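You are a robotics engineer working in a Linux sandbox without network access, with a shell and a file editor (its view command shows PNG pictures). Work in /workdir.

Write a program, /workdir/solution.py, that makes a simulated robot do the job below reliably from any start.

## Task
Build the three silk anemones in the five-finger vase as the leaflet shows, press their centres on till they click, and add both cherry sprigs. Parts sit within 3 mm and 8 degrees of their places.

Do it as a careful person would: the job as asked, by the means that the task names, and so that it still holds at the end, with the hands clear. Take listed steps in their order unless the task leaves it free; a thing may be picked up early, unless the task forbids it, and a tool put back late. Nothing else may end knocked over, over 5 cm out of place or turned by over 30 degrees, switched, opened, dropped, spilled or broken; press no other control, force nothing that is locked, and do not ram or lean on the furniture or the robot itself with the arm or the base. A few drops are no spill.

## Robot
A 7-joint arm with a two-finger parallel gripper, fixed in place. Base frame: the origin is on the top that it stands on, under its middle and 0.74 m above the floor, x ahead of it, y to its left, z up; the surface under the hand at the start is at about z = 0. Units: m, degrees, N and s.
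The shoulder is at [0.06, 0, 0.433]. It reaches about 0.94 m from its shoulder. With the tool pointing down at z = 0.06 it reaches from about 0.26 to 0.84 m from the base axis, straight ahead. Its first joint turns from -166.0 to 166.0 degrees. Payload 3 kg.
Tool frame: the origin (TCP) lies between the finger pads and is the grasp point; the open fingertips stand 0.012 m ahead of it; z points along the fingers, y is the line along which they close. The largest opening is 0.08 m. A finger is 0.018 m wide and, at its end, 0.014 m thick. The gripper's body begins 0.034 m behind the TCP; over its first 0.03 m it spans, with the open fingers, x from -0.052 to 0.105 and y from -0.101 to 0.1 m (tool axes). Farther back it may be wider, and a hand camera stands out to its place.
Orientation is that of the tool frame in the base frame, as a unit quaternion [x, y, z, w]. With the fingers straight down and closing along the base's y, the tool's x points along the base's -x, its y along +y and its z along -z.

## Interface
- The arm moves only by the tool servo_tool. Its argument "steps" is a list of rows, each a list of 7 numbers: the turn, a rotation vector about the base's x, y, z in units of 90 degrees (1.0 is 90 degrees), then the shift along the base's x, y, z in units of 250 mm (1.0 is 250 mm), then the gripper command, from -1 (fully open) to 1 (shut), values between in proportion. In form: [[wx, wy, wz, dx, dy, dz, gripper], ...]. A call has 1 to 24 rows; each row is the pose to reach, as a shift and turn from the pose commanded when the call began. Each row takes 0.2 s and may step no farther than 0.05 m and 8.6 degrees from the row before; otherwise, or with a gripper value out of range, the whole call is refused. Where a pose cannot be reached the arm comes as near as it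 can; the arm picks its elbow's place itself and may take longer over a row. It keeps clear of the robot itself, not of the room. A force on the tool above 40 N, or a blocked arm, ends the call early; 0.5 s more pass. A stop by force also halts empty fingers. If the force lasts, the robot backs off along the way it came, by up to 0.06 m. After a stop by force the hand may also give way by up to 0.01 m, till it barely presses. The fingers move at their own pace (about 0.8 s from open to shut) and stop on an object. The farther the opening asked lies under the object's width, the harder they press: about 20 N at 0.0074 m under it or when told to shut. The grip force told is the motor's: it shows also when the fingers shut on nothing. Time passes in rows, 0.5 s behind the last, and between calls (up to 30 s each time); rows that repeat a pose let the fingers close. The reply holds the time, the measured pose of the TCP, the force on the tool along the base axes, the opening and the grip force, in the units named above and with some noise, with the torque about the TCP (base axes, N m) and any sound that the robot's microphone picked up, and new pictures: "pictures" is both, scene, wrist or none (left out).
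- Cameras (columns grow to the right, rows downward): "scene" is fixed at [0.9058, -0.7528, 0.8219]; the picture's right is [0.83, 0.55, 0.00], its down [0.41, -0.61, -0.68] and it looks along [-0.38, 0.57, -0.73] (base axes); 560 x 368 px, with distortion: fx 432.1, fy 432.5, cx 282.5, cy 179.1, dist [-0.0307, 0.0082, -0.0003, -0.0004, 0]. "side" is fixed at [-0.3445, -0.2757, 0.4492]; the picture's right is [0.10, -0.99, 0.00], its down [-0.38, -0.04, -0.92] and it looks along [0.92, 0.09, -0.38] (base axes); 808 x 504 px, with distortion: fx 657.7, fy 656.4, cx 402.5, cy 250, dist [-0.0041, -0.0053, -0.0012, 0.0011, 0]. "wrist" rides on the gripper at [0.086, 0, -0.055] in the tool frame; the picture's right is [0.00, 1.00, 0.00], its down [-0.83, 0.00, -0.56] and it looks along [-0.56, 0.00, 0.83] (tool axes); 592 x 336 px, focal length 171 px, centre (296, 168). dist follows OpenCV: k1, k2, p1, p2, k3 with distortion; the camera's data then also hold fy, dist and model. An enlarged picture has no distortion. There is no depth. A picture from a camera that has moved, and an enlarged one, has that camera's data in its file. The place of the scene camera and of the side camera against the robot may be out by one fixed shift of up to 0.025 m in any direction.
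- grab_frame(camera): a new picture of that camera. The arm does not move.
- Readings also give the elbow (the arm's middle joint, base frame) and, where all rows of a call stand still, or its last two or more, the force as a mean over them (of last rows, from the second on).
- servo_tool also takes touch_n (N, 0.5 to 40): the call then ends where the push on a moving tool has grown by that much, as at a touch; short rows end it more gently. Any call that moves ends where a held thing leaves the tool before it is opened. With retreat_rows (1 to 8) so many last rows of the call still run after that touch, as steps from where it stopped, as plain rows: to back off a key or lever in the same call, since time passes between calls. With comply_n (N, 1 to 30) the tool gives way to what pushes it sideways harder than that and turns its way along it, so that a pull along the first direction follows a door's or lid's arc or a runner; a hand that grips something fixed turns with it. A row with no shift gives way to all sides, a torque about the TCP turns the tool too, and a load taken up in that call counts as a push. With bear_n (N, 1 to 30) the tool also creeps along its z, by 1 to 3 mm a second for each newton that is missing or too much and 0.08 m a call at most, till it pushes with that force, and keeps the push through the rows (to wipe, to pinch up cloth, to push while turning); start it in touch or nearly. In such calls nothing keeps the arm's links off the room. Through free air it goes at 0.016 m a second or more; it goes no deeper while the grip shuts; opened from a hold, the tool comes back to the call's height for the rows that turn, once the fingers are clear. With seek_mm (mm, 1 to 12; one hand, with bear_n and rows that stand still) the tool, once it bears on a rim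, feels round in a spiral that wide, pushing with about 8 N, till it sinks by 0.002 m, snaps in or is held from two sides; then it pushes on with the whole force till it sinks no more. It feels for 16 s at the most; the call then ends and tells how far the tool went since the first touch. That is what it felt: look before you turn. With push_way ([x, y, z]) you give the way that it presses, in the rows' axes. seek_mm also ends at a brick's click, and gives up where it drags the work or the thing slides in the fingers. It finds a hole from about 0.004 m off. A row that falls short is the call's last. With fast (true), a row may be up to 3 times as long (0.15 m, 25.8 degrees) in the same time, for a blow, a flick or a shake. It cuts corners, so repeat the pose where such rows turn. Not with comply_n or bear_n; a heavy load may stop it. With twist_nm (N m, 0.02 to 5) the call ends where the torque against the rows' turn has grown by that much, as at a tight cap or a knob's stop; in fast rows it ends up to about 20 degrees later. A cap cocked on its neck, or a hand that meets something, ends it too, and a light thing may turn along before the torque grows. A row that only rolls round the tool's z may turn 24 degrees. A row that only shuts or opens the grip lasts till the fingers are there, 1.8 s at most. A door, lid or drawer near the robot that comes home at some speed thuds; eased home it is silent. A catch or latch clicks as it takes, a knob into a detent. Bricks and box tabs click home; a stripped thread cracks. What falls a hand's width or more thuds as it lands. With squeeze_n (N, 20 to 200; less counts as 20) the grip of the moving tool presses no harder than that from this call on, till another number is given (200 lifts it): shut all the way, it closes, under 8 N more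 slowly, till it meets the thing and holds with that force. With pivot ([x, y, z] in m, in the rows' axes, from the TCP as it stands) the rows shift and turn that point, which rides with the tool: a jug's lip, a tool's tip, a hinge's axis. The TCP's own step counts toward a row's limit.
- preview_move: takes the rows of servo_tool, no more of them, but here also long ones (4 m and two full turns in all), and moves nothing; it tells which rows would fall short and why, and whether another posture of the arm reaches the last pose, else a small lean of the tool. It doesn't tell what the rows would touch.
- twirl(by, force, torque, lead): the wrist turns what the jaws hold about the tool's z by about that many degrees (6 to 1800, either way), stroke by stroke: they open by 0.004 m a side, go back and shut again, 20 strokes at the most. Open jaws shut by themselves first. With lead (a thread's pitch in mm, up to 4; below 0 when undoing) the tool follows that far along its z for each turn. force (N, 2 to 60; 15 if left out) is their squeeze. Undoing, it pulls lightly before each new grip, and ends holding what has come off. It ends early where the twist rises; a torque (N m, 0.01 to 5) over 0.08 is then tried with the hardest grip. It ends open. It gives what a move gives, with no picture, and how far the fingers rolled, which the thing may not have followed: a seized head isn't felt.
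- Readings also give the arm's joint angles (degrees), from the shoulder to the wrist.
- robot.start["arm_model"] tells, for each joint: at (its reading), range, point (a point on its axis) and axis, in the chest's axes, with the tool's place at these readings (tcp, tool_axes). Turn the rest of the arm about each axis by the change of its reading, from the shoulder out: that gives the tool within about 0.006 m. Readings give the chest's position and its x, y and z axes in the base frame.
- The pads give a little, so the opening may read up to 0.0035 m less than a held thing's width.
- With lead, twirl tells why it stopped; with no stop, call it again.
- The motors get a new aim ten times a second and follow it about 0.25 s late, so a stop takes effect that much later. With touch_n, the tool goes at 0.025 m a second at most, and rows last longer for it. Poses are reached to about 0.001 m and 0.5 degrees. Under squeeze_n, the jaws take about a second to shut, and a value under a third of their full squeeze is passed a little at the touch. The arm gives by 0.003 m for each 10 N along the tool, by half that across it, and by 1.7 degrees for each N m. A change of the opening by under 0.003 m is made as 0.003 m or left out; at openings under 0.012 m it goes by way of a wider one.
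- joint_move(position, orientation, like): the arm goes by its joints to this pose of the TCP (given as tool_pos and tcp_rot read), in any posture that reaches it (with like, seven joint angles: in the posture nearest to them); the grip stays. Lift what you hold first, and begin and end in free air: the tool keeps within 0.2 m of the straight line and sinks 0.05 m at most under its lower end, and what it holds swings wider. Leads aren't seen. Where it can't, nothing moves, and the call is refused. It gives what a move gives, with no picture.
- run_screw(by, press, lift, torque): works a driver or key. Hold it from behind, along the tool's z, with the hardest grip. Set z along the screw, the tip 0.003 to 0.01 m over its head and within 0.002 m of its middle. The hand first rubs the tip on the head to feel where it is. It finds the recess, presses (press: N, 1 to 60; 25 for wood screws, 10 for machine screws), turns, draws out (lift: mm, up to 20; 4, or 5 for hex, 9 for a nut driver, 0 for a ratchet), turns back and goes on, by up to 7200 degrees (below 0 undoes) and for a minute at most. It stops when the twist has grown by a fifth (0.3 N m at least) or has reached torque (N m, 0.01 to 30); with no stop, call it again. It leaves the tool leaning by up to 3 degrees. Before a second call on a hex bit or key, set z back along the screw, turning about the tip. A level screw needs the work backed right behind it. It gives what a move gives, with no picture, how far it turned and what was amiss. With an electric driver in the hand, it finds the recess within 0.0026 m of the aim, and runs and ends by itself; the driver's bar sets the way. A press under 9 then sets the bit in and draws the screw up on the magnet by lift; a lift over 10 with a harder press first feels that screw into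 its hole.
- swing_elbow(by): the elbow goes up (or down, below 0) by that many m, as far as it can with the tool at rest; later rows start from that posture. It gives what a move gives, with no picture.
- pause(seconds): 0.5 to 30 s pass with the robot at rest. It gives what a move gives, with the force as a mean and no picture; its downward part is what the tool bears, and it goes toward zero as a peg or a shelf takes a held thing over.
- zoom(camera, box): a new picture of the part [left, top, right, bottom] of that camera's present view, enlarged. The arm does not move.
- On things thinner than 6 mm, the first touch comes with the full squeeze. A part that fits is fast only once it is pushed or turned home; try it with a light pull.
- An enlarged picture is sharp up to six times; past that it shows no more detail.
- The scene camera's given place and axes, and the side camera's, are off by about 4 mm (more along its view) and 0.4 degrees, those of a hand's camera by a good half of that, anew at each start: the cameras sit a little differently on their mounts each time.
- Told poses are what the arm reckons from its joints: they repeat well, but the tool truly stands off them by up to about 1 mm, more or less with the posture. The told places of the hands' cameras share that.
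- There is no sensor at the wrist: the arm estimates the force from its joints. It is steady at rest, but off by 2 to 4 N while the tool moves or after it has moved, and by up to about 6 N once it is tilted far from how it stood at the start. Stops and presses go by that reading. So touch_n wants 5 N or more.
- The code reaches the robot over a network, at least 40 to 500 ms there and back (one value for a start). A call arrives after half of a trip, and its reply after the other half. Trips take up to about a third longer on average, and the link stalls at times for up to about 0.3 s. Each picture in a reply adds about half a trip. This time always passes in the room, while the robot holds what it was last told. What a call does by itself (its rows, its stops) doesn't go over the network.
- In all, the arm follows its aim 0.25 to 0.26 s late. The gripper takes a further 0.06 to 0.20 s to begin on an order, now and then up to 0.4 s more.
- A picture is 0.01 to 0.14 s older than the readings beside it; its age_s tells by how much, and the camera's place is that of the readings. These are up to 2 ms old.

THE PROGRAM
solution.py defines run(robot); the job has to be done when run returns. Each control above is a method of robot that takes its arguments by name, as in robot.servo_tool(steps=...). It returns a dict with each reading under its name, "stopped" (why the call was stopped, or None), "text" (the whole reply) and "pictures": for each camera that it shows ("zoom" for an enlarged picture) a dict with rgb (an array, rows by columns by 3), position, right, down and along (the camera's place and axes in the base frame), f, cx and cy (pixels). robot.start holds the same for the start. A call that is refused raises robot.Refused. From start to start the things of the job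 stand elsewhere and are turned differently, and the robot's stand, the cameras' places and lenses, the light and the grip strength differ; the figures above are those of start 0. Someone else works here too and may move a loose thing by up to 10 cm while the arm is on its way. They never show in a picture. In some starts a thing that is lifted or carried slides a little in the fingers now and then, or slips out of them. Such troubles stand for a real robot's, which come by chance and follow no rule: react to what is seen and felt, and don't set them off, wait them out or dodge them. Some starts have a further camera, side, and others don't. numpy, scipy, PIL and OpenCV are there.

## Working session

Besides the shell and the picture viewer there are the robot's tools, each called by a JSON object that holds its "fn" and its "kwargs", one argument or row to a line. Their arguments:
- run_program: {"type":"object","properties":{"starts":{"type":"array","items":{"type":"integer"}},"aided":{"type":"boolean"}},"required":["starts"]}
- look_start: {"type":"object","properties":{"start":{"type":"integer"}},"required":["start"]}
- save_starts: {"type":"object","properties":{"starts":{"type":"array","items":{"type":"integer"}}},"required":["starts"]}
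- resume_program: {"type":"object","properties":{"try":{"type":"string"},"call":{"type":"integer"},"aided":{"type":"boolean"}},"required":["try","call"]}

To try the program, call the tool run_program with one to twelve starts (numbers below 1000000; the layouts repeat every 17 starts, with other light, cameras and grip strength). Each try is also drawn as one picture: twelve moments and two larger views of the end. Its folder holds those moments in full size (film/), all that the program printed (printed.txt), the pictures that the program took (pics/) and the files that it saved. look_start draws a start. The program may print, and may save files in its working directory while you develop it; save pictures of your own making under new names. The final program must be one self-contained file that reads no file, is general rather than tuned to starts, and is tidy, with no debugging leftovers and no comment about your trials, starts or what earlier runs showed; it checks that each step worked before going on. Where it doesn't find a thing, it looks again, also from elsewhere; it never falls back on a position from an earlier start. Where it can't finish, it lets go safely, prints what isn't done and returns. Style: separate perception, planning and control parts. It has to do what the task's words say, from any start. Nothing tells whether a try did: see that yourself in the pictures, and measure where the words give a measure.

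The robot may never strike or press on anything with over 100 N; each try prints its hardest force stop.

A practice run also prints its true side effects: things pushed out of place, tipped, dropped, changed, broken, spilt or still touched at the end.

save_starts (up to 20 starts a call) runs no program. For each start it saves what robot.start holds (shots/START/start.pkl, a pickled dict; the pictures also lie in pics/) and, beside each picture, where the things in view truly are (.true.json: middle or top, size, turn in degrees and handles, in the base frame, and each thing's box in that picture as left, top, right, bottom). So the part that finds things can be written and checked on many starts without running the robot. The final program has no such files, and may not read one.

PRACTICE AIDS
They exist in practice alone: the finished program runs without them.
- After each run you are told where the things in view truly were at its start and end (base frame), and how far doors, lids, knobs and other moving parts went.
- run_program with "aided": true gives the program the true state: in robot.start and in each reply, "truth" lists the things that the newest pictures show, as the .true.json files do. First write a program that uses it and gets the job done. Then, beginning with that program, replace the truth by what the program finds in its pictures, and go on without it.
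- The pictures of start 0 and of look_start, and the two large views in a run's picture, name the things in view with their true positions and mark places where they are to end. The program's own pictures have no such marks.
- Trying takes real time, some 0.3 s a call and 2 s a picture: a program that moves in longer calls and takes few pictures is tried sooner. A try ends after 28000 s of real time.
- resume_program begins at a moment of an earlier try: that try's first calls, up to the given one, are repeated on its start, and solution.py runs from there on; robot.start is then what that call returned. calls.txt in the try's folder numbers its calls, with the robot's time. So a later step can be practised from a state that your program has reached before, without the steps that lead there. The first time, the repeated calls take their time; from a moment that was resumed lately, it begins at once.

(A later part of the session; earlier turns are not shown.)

View /workdir/dev/m.png

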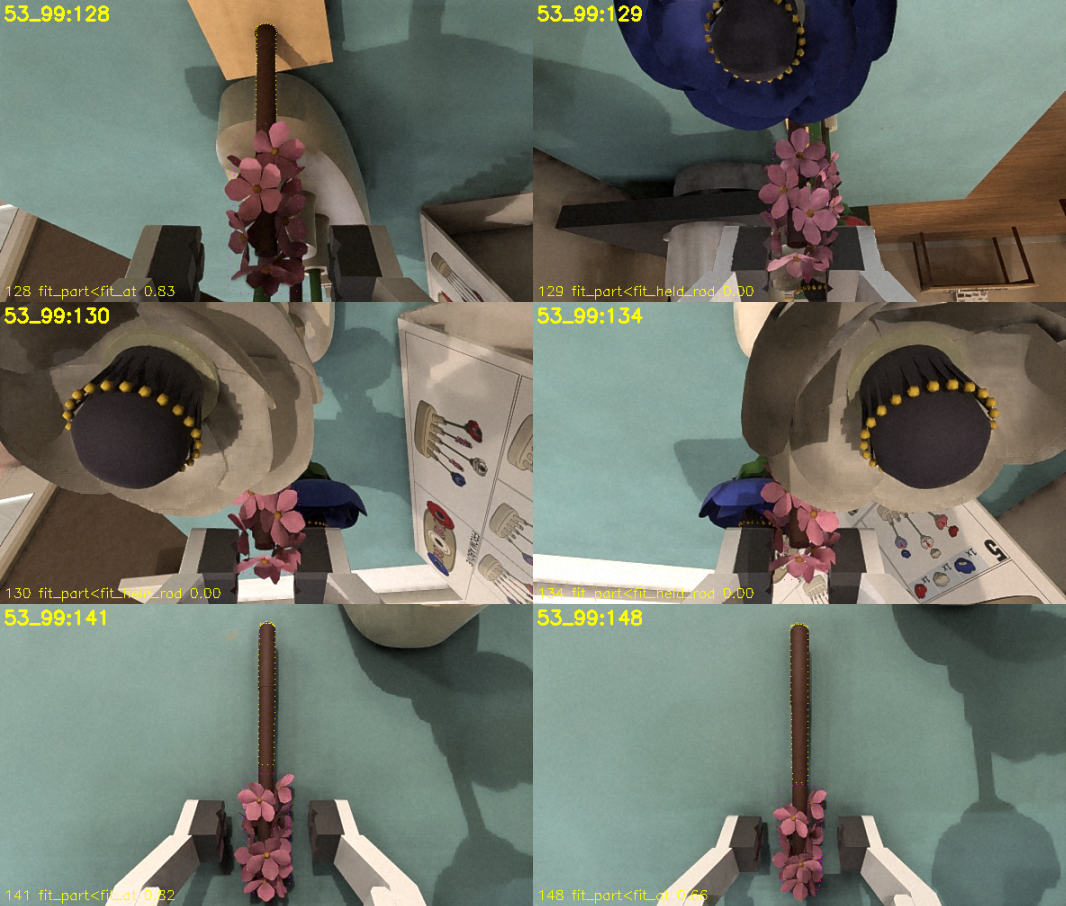

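```bash
cd /workdir; wc -l dev/src/*.py; ls; cat dev/build.sh
```

```text
    13 dev/src/00_head.py
   113 dev/src/10_geometry.py
   189 dev/src/15_things.py
   129 dev/src/20_pictures.py
   229 dev/src/22_survey.py
   249 dev/src/24_fit.py
   361 dev/src/26_parts.py
   459 dev/src/30_kinematics.py
   245 dev/src/34_plans.py
   140 dev/src/40_control.py
    71 dev/src/42_mover.py
   211 dev/src/46_lookout.py
   335 dev/src/50_task.py
  2744 total
dev
pics
runs
shots
solution.py
start0
#!/bin/bash
# build.sh [extra files appended]  -> solution.py ; dev/sol.py is the same without extras
cd /workdir; cat dev/src/[0-9]*.py > dev/sol.py; cat dev/sol.py "$@" > solution.py; python3 -c "import ast;ast.parse(open('/workdir/solution.py').read())"
```

```bash
cd /workdir; cat dev/src/50_task.py
```

```text
# ======================================================================================
# The job
# ======================================================================================

@dataclass(frozen=True)
class Step:
    tube: int
    kind: Kind
    colour: str

    def __str__(self):
        return f"{Part(self.kind, self.colour, None)} for tube {self.tube + 1}"


FLOWERS = {0: "red", 4: "blue", 2: "white"}    # tube and colour; the tall middle one is dressed last
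STEPS = ([Step(2, LONG_STEM, "green"), Step(0, SHORT_STEM, "green"), Step(4, SHORT_STEM, "green")]
         + [Step(tube, kind, colour or petals)
            for kind, colour in ((CALYX, "green"), (LARGE_RING, None), (SMALL_RING, None), (CENTRE, "dark"))
            for tube, petals in FLOWERS.items()]
         + [Step(1, SPRIG, "pink"), Step(3, SPRIG, "pink")])


class Job:
    ATTEMPTS = 12

    def __init__(self, robot):
        self.first_pictures = [Picture(data) for data in robot.start["pictures"].values()]
        self.scene = Scene()
        self.mover = Mover(robot, self.scene)
        self.arm, self.planner, self.lookout = self.mover.arm, self.mover.planner, Lookout(self.mover)
        self.todo = list(STEPS)
        self.failed_grasps, self.failed_placings = [], []    # the tool's rotations that didn't work in this step

    # ---- picking up ----

    def restock(self, kind, colour, near=None):
        """Find the parts of this sort that are still needed but not known."""
        needed = sum(step.kind is kind and step.colour == colour and not self.placed(step) for step in self.todo)
        for _ in range(needed):
            if len(self.scene.stock(kind, colour)) >= needed or not self.lookout.find(kind, colour, near):
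                break

    def plan_grasp(self, part, grasp):
        return self.planner.grasp(self.mover.space([part]), part, grasp, self.arm.q, self.failed_grasps)

    def choose(self, step, parts):
        """The part, its spot in the hand and the plan that serve best for both taking and placing."""
        best, placings = (np.inf, None, None, None), {}
        for part, grasp in sorted(((part, grasp) for part in parts for grasp in grasps_of(part)),
                                  key=lambda option: abs(pitch_of(option[1].held))):
            pitch = round(pitch_of(grasp.held))
            cost = abs(pitch) * 0.05
            if cost >= best[0] or not step.kind.pitches[0] <= pitch <= step.kind.pitches[1]:
                continue
            if pitch not in placings:
                placings[pitch] = self.plan_placing(step.tube, step.kind, grasp.held)
            cost += placings[pitch].cost if placings[pitch] else np.inf
            plan = cost < best[0] and self.plan_grasp(part, grasp)
            if plan and cost + plan.cost < best[0]:
                best = (cost + plan.cost, part, grasp.held, plan)
        return best[1:]

    def pick(self, part, held, plan):
        arm, mover, kind = self.arm, self.mover, part.kind
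        self.failed_grasps.append(plan.work.R)
        arm.grip(open_width(kind))
        mover.travel(plan)
        self.lookout.measure(part, 0.012)
        back = plan.ready.p - plan.work.p
        grasp = pose_holding(held, part.spot, plan.work.R)
        arm.line(grasp.shifted(back * 0.6), rest=0)
        try:
            if not arm.line(grasp, touch_n=8):
                raise Missing(part, part.middle) if arm.touched else Trouble(f"the arm doesn't reach the {part}")
            self.lookout.measure(part, 0.004)
            arm.settle(pose_holding(held, part.spot, plan.work.R))
            arm.grip(0.0)
            if not kind.widths[0] < arm.opening < kind.widths[1]:
                arm.grip(open_width(kind))
                raise Missing(part, part.middle)
            mover.part, mover.held = part, part.spot.in_tool(arm.pose)
            self.scene.loose.remove(part)
            self.failed_grasps.pop()
        finally:
            arm.line(arm.aim.shifted(back), step=0.01)
        mover.check_hold()

    def set_down(self):
        """Leave the held part on a free place of the table; returns that place."""
        arm, mover, part, held = self.arm, self.mover, self.mover.part, self.mover.held
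        plan = self.planner.setting_down(mover.space(), self.scene.table, part.kind, held, arm.q)
        mover.travel(plan)
        self.failed_grasps.append(plan.work.R)
        for _ in range(5):
            arm.line(plan.work, touch_n=6)
            place = held.in_base(arm.pose).at(part.kind.height / 2)
            mover.let_go()
            if part.kind in RINGS:    # the table pushes off a rim that clings to a pad
                arm.line(plan.work.shifted(UP * (lowest_height(UP @ plan.work.R) - plan.work.p[2])), step=0.003)
                arm.grip(Arm.FULL_OPENING)
            arm.line(plan.ready)
            if not mover.catches(part, held):
                return place
        raise Trouble(f"the {part} doesn't leave the fingers")

    def shift(self, parts):
        """Move one of the parts to where, or turn it so that, it can be taken better."""
        for part, grasp in ((part, grasp) for ways in (grasps_of, edge_grasps_of)
                            for part in parts for grasp in ways(part)):
            plan = self.plan_grasp(part, grasp)
            if plan:
                self.pick(part, grasp.held, plan)
                return self.restock(part.kind, part.colour, self.set_down())
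        raise Trouble(f"the {parts[0]} is out of the hand's reach")

    def clear_tight_places(self):
        """Move away the parts that the growing flowers would shut in."""
        for part in [part for part in self.scene.loose if not part.sunk]:
            later = replace(self.scene, loose=[], stacks=[[] for _ in self.scene.stacks])
            for step in STEPS[:max(i for i, step in enumerate(STEPS) if step.kind is part.kind)]:
                later.stacks[step.tube].append(Part(step.kind, step.colour, later.seat(step.tube, step.kind)))
            space = Space(self.mover.kin, later.spheres(), later.walls())
            if not any(self.planner.grasp(space, part, grasp, self.arm.q) for grasp in grasps_of(part)):
                try:
                    self.shift([part])
                except Trouble as trouble:
                    self.mend(trouble)

    def take(self, step):
        """Get a part into the hand so that it can be put in place, or at least nearer to that."""
        if not self.scene.stock(step.kind, step.colour):
            self.restock(step.kind, step.colour)
        parts = self.scene.stock(step.kind, step.colour)
        if not parts:
            raise Lost("it isn't to be seen")
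        part, held, plan = self.choose(step, parts)
        if plan:
            self.pick(part, held, plan)
        else:
            self.shift(parts)

    # ---- putting in place ----

    def placed(self, step):
        return any(part.kind is step.kind for part in self.scene.stacks[step.tube])

    def plan_placing(self, tube, kind, held, squeeze=0.0):
        scene, entry = self.scene, self.scene.entry(tube)
        home = (entry.foot - scene.seat(tube, kind).foot) @ entry.axis
        return self.planner.placing(self.mover.space(scene.stacks[tube][:1]), kind, held, entry,
                                    (least_depth(kind), home), self.arm.q, self.failed_placings, squeeze)

    def bring(self, tube):
        """Carry the held part over its place; the depth that it may go to, None if it can't be made out."""
        mover = self.mover
        for _ in range(4):
            plan, entry = self.plan_placing(tube, mover.part.kind, mover.held, 0.002), self.scene.entry(tube)
            if plan is None:
                raise Trouble(f"no way to put the {mover.part} in place")
            depth = (entry.foot - plan.work.to_base(mover.held.foot)) @ entry.axis
            mover.travel(plan)
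            moved = self.lookout.measure_held()
            if moved is None or moved < 0.004:
                return None if moved is None else depth
        return None

    def insert(self, tube, entry, depth, wary):
        """Lower the held part into the tube or onto the pin; whether it went far enough.

        When wary, the hand looks at the part on the way and backs out if it has moved in the fingers.
        """
        arm, mover, least = self.arm, self.mover, least_depth(self.mover.part.kind)

        def reached():
            mover.check_hold()
            return (entry.foot - arm.pose.to_base(mover.held.foot)) @ entry.axis

        def sound():
            return not wary or self.lookout.still_holds(tube, reached())
        level = pose_holding(mover.held, entry, arm.pose.R)
        above = level.shifted(entry.axis * ((arm.pose.p - level.p) @ entry.axis))
        near = level.shifted(entry.axis * 0.003)
        arm.line(above, rest=0)
        if not arm.line(near, step=0.005, touch_n=8):
            if reached() < -0.004 and arm.touched:
                mover.held = Spot(mover.held.at(reached()), mover.held.axis)
        elif arm.settle(near) and sound():
            bottom = arm.aim.shifted(-entry.axis * (0.003 + depth))
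            for _ in range(2):
                arm.line(bottom, step=0.004, touch_n=8)
                if not least < reached() < depth - 0.003:
                    break
            _log("DEPTH", mover.part, tube, round(reached() * 1000, 1), round(depth * 1000, 1))
            if reached() > least - 0.0005 and sound():
                return True
        arm.line(above)
        mover.check_hold()
        return False

    def seated(self, step):
        """The step's part as it would sit home."""
        sunk = Vase.DEPTH - Vase.FUNNEL_DEPTH if step.kind in RODS else 0.0
        return Part(step.kind, step.colour, self.scene.seat(step.tube, step.kind), sunk)

    def release(self, step):
        """Let the part drop home and draw back; False if it has stayed in the fingers."""
        arm, mover, part, held = self.arm, self.mover, self.seated(step), self.mover.held
        mover.let_go()
        arm.line(arm.aim.shifted(part.spot.axis * HOVER), step=0.015)
        if self.lookout.sees_home(step.tube, part):
            self.scene.stacks[step.tube].append(part)
            return True
        if not mover.catches(part, held):
            raise Missing(part, part.spot.foot)
        return False

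    def place(self, step):
        unseen = 0
        for attempt in range(6):
            depth = self.bring(step.tube)
            entry = None if depth is None else self.lookout.measure_entry(step.tube)
            if entry and self.insert(step.tube, entry, depth, attempt < 4):
                if self.release(step):
                    return
                if step.kind in RINGS:
                    break
            self.failed_placings.append(self.arm.pose.R)
            unseen += depth is not None and entry is None
            if unseen == 2:
                raise VaseMoved("the vase isn't where it was")
        raise Trouble(f"the {self.mover.part} doesn't go on")

    def press(self, tube):
        """Press the centre on till it clicks."""
        arm, stack = self.arm, self.scene.stacks[tube]
        centre, axis = stack[-1], stack[-1].spot.axis
        arm.grip(0.0)
        plan = self.planner.pressing(self.mover.space([stack[0], centre]),
                                     Spot(centre.spot.at(CENTRE.height), axis), arm.q)
        self.mover.travel(plan)
        arm.line(plan.work.shifted(axis * 0.008))
        for force in (12, 16, 20, 25):
            arm.line(plan.work.shifted(-axis * 0.012), step=0.003, touch_n=force)
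            _log("PRESS", force, ((arm.pose.p - plan.work.p) @ axis * 1000).round(2))
            if arm.clicked:
                break
        arm.line(plan.ready)
        if not arm.clicked:
            raise Missing(stack.pop(), centre.spot.foot)

    # ---- the order of the work ----

    def mend(self, trouble, step=None):
        """Bring the scene and the hand into a state from which the work can go on."""
        scene, part = self.scene, self.mover.part
        if isinstance(trouble, VaseMoved):
            self.lookout.look_again(doubt_vase=True)
        elif part is not None:
            self.restock(part.kind, part.colour, self.set_down())
        elif isinstance(trouble, Missing):
            if trouble.part in scene.loose:
                scene.loose.remove(trouble.part)
            elif step and np.linalg.norm((trouble.near - scene.entry(step.tube).foot)[:2]) < 0.06:
                part = self.seated(step)
                scene.stacks[step.tube].append(part)
                if not self.lookout.sees_home(step.tube, part, from_sides=True):
                    scene.stacks[step.tube].pop()
            self.restock(trouble.part.kind, trouble.part.colour, trouble.near)

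    def do_step(self, step):
        """Returns None when the step is done, else what kept it from being done."""
        trouble, self.failed_grasps, self.failed_placings, self.arm.clicked = None, [], [], False
        for _ in range(self.ATTEMPTS):
            try:
                if trouble:
                    self.mend(trouble, step)
                    trouble = None
                if not self.placed(step) and self.mover.part is None:
                    self.take(step)
                if self.mover.part is not None:
                    self.place(step)
                if self.placed(step):
                    if step.kind is CENTRE and not self.arm.clicked:
                        self.press(step.tube)
                    return None
            except Lost as lost:
                return lost
            except Trouble as new:
                trouble = new
        return trouble or Trouble("it can't be taken so that it would go on")

    def empty_hand(self):
        """Put down whatever the hand still holds: on a free place, else gently on what lies under it."""
        arm = self.arm
        try:
            if self.mover.part is not None:
                self.set_down()
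        except Trouble:
            if self.mover.part is not None:
                start = arm.aim
                arm.line(start.shifted(UP * (0.02 - start.p[2])), touch_n=6)
                self.mover.let_go()
                arm.line(start)

    def prepare(self):
        self.lookout.survey(self.first_pictures)
        try:
            for step in STEPS:
                self.restock(step.kind, step.colour)
            self.clear_tight_places()
        except Trouble:
            self.empty_hand()

    def run(self):
        try:
            self.prepare()
        except Trouble as trouble:
            return print(f"Nothing is done: {trouble}.")
        spoilt = set()
        for step in STEPS:
            trouble = "the part under it is lacking" if step.tube in spoilt else self.do_step(step)
            self.todo.remove(step)
            if trouble:
                spoilt.add(step.tube)
                self.empty_hand()
                print(f"Not done: the {step}: {trouble}.")
        self.mover.rise(0.3)
        if not spoilt:
            print("Done: three anemones and two sprigs stand in the vase.")


def run(robot):
    Job(robot).run()
```

```bash
cd /workdir; cat dev/src/46_lookout.py dev/src/42_mover.py
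```

```text
# ======================================================================================
# Control: looking
# ======================================================================================

class Lookout:
    """Takes the hand's camera to where things can be seen, and keeps the scene up to date."""

    def __init__(self, mover):
        self.mover, self.arm, self.planner, self.scene = mover, mover.arm, mover.planner, mover.scene
        self.overviews = 0

    def look_at(self, part, margin):
        kind, spot = part.kind, part.spot
        return self.arm.look(np.vstack([circle(spot.at(height), spot.axis, kind.radius + margin, 8)
                                        for height in (part.sunk - margin / 2, kind.height + margin / 2)]))

    def from_sides(self, target, distance, shot, count=2, slants=(25, 15, 35), yaws=YAWS[::2], costs=0.0):
        """Pictures of the target, each from another side."""
        space, pictures, costs = self.mover.space(), [], np.zeros(len(yaws)) + costs
        for _ in range(count + 1):
            plans = (self.planner.view(space, target, distance + farther, yaws, steep, self.arm.q, self.arm.opening,
                                       self.mover.load, costs)
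                     for farther, steep in ((0, slants), (0.06, (*slants, 45)), (0.13, (*slants, 45))))
            plan = len(pictures) < count and next(filter(None, plans), None)
            if not plan:
                break
            if self.mover.reach(plan, space):
                pictures.append(shot())
            costs += 20 * np.maximum(heading(yaws) @ unit(plan.ready.R[:, 0] * [-1, -1, 0]) - 0.3, 0)
        return pictures

    # ---- the table as a whole ----

    def overview(self):
        """Pictures of the whole table from high above, from other places than the last time."""
        table, arm, pictures = self.scene.table, self.arm, []
        if self.scene.known:
            space = self.mover.space()
        else:
            self.mover.rise(0.33)
            space = self.mover.unknown_space()
        outward = np.sign(table.along @ (table.middle - self.mover.kin.shoulder))
        under = ((0.5, 0.3), (0.7, 0.5), (0.35, 0.1))[self.overviews % 3]
        self.overviews += 1
        for place in np.array([(0, 1), (1, 1), (1, -1), (0, -1), (-1, -1), (-1, 1)]) * outward:
            target = table.share(*(place * [0.6, 0.5]))
            plan = self.planner.overhead(space, table.share(*(place * under)), target, table.along * outward,
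                                         arm.q, arm.opening, self.mover.load)
            if self.mover.reach(plan, space):
                pictures.append(arm.look_ahead(target))
        if not pictures:
            raise Trouble("the arm can't get above the table")
        return pictures

    def survey(self, first_pictures):
        """Find the table and all that stands on it."""
        scene, arm = self.scene, self.arm
        scene.table = find_table(first_pictures) or find_table(arm.look_from_afar())
        if scene.table is None:
            raise Trouble("the table isn't to be seen")
        for _ in range(4):
            pictures = self.overview()
            arm.cast = np.median([picture.own_cast() for picture in pictures], 0)
            scene.table = find_table(pictures) or scene.table
            self.note_fixtures(pictures)
            if scene.known and self.locate_vase(calibrate=True):
                break
        else:
            raise Trouble("the vase, the rack and the leaflet aren't all to be seen")
        self.note_fixtures([picture.correct(arm.camera_error) for picture in pictures], keep_vase=True)
        scene.loose += find_loose(pictures, scene.table, scene.screens())
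        self.look_at_rack()

    def note_fixtures(self, pictures, keep_vase=False):
        scene = self.scene
        scene.leaflet = find_leaflet(pictures, scene.table) or scene.leaflet
        vase = None if keep_vase else find_vase(pictures, scene.table)
        if vase is not None:
            scene.move_vase(vase)
        rack = find_rack(pictures, scene.table, scene.vase)
        if rack is not None and (scene.rack is None or rack.apart(scene.rack) > 0.012):
            scene.loose = [part for part in scene.loose if not part.sunk] + [
                Part(LONG_STEM, "", rack.hole(index), Rack.DEPTH) for index in range(len(Rack.HOLES))]
        scene.rack = rack or scene.rack

    def look_again(self, doubt_vase=False):
        """A new overview; whatever has moved is noted anew or forgotten. Returns its pictures."""
        scene = self.scene
        pictures = self.overview()
        vase = find_vase(pictures, scene.table)
        moved = vase is not None and vase.apart(scene.vase) > 0.012
        self.note_fixtures(pictures, keep_vase=not moved)
        scene.loose = [part for part in scene.loose if not shows_gone(part, pictures)]
        if moved or doubt_vase:
            self.locate_vase()
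        return pictures

    def locate_vase(self, calibrate=False):
        """Measure the vase from several sides, and with it how the hand's camera sits; whether all views agree."""
        scene, arm, vase = self.scene, self.arm, self.scene.vase
        turns = np.radians(np.arange(0, 360, 15))
        pictures = self.from_sides(vase.mouth(2).foot, 0.15 if calibrate else 0.27,
                                   lambda: arm.look(vase.spheres()[-70:, :3]), 4 if calibrate else 2, (35, 25, 15),
                                   vase.yaw + np.pi / 4 + turns, 0.5 * np.abs(np.sin(2 * turns)))
        if not pictures:
            return False
        vase, fit = fit_vase(vase, pictures, 0.012, np.array([0.003] * 3 + [0.3] * 3) * calibrate,
                             [tube for tube, stack in enumerate(scene.stacks) if stack],
                             scene.screens([vase] + [part for part in scene.loose if not part.colour]))
        if min(fit.supports) < 0.35:
            return False
        arm.camera_error = fit.camera_error
        scene.move_vase(vase)
        return True

    def look_at_rack(self):
        """Note anew what stands in the rack."""
        scene, rack = self.scene, self.scene.rack
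        corners = rack.place([(along, 0, height) for along in (-0.11, 0.11) for height in (0.0, 0.17)])
        turns = np.radians([side + turn_ for side in (90, 270) for turn_ in (0, -20, 20, -40, 40)])
        pictures = self.from_sides(corners.mean(0), 0.27, lambda: self.arm.look(corners), 1, (40, 30),
                                   rack.yaw + turns, np.abs(np.cos(turns)))
        if pictures:
            scene.loose = [part for part in scene.loose if not part.sunk] + find_racked(pictures, rack)

    # ---- a part that has gone astray ----

    def find(self, kind, colour, near=None):
        """Look for one more such part: in the rack, round a place, then all over the table."""
        scene, arm, tried = self.scene, self.arm, []
        count = len(scene.stock(kind, colour))
        looks = [self.look_again, self.look_again]
        if near is not None:
            near = near * [1, 1, 0]
            looks.insert(0, lambda: self.from_sides(near, 0.33, lambda: arm.look_ahead(near), slants=(10, 20, 30)))
        for look in looks:
            if kind in RODS:
                self.look_at_rack()
            if len(scene.stock(kind, colour)) > count:
                return True
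            places = stray_places(kind, colour, look(), scene.table, scene.screens())
            for place in [place for place in places
                          if all(np.linalg.norm(place - other) > 0.008 for other in tried)][:3]:
                tried.append(place)
                if self.examine(kind, colour, place):
                    return True
        return False

    def examine(self, kind, colour, place):
        """Look closely at a place; whether a part lies there that wasn't known."""
        scene, target = self.scene, place + UP * 0.008
        distance, size = (0.24, 0.1) if kind in RODS else (0.19, kind.radius + 0.02)
        pictures = self.from_sides(target, distance, lambda: self.arm.look(circle(target, UP, size, 8)))
        part = pictures and fit_fallen(kind, colour, resting_spots(kind, place, pictures), pictures, scene.screens())
        if not part or any(np.linalg.norm(part.middle - other.middle) < 0.008 for other in scene.stock(kind, colour)):
            return False
        scene.loose.append(part)
        return True

    # ---- close looks from where the hand is ----

    def measure(self, part, radius):
        """Look at a part that rests on the table or in the rack."""
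        picture, upright = self.look_at(part, radius), part.spot.axis[2] > 0.9
        spot, fit = fit_resting(part, picture, radius, self.scene.screens([part]))
        if fit.support >= (SURE if upright else 0.3) and fit.visible > 0.1:
            part.spot = spot
        elif not (blossoms_show(picture, part.spot) if part.kind is SPRIG else radius < 0.005 and fit.support > 0.25):
            raise Missing(part, part.middle)

    def measure_held(self):
        """Look at the held part: how far it has moved in the fingers, None if it can't be made out."""
        mover, part, before = self.mover, self.mover.part, self.mover.held
        part.spot, part.sunk = before.in_base(self.arm.pose), 0.0
        spot, fit = fit_held(part, self.look_at(part, 0.008), self.scene.screens([self.scene.vase]))
        if fit.support < (0.3 if part.kind in RODS else SURE):
            return None
        part.spot, mover.held = spot, spot.in_tool(self.arm.pose)
        return np.linalg.norm(mover.held.foot - before.foot) + 0.03 * np.linalg.norm(mover.held.axis - before.axis)

    def measure_entry(self, tube):
        """Look at the mouth or the pin that the held part goes to; None if it doesn't show there."""
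        scene, stack, entry = self.scene, self.scene.stacks[tube], self.scene.entry(tube)
        blockers = np.vstack([scene.screens(stack + [scene.vase]), self.mover.part.spheres()])
        if not stack:
            spot, fit = fit_mouth(entry, [self.arm.look(circle(entry.foot, entry.axis, 0.025, 8))], 0.005, blockers)
            return spot if fit.support > 0.3 else None
        picture = self.arm.look(np.vstack([circle(entry.at(z), entry.axis, 0.018, 8) for z in (0.004, -0.035)]))
        fit = fit_pin(stack, [picture], 0.005, blockers)
        if fit.support <= 0.3:
            return None
        scene.move_stack(tube, fit.move)
        return scene.entry(tube)

    def still_holds(self, tube, depth):
        """Whether the held part, this deep under its entry, is still where it was in the fingers."""
        scene, part = self.scene, self.mover.part
        shown = replace(part, spot=self.mover.held.in_base(self.arm.pose), sunk=max(depth, 0.0) * (part.kind in RODS))
        picture = self.look_at(shown, 0.025 if part.kind in RODS else 0.008)
        return still_held(shown, picture, scene.screens(scene.stacks[tube] + [scene.vase]))

    def sees_home(self, tube, part, from_sides=False):
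        """Whether the part shows at its seat, from where the hand is or from two other sides."""
        scene, stack = self.scene, self.scene.stacks[tube]
        if from_sides:
            pictures = self.from_sides(part.spot.at(part.kind.height), 0.14, lambda: self.look_at(part, 0.01))
        else:
            pictures = [self.look_at(part, 0.01)]
        return bool(pictures) and sits_home(part, stack, pictures, scene.screens(stack + [scene.vase]))


class Mover:
    """Takes the hand, with what it holds, through the known scene."""

    def __init__(self, robot, scene):
        self.arm, self.kin, self.scene = Arm(robot), Kinematics(robot.start), scene
        self.planner = Planner(self.kin, self.arm.mount)
        self.part = self.held = None     # what the fingers hold, and its spot in tool axes
        self.trail = []                  # the postures that the arm has passed through

    @property
    def load(self):
        return None if self.part is None else Load(self.part.kind, self.held)

    def space(self, without=()):
        return Space(self.kin, self.scene.spheres(without), self.scene.walls(), self.scene.table)

    def unknown_space(self):
        """Before the room is known: high over the table, and inside each long edge that may have a wall."""
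        table = self.scene.table
        walls = [(table.share(0, side) - side * table.across * 0.02, -side * table.across) for side in (1, -1)]
        walls = [wall for wall in walls
                 if Space(self.kin, [], [wall]).gap(self.arm.q[None], Arm.FULL_OPENING)[0] > -0.06]
        lid = sheet(table.share(-1, -1) + UP * 0.2, *(2 * Table.HALF[:, None] * [table.along, table.across]), 0.08)
        lid = lid[np.linalg.norm((lid - self.kin.shoulder)[:, :2], axis=1) > 0.2]
        return Space(self.kin, balls(lid, 0.06), walls)

    def check_hold(self):
        if self.part is not None and (self.arm.slipped or self.arm.opening < self.part.kind.widths[0]):
            self.arm.grip(0.0)
            if self.arm.opening < self.part.kind.widths[0]:
                part, near = self.part, self.held.in_base(self.arm.pose).foot
                self.part = self.held = None
                raise Missing(part, near)

    def let_go(self):
        width = open_width(self.part.kind)
        self.part = self.held = None
        self.arm.ease_open(width)

    def catches(self, part, held):
        """Shut the fingers to feel whether the part that they let go has stayed between them."""
        self.arm.grip(0.0)
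        if self.arm.opening > part.kind.widths[0]:
            self.part, self.held = part, held
        return self.part is not None

    def rise(self, height):
        self.arm.line(self.arm.aim.shifted(UP * max(height - self.arm.aim.p[2], 0.0)), rest=0)

    def reach(self, plan, space=None):
        """Go to the plan's pose in free air; whether there was a way."""
        way = plan and find_way(space or self.space(), self.arm.opening, self.load, self.arm.q, plan.q, self.trail)
        return bool(way) and all(self._hop(q) for q in way)

    def travel(self, plan):
        if not self.reach(plan):
            raise Trouble("no free way for the arm")

    def _hop(self, q, splits=3):
        """One straight move of the joints; in halves where the arm won't take it whole."""
        arm, pose = self.arm, self.kin.forward(q)
        arrived = arm.joint_move(pose, q)
        if arrived is None and splits:
            return self._hop((arm.q + q) / 2, splits - 1) and self._hop(q, splits - 1)
        if arrived is None:
            arrived = arm.line(pose)
        self.trail.append(arm.q)
        self.check_hold()
        return arrived
```

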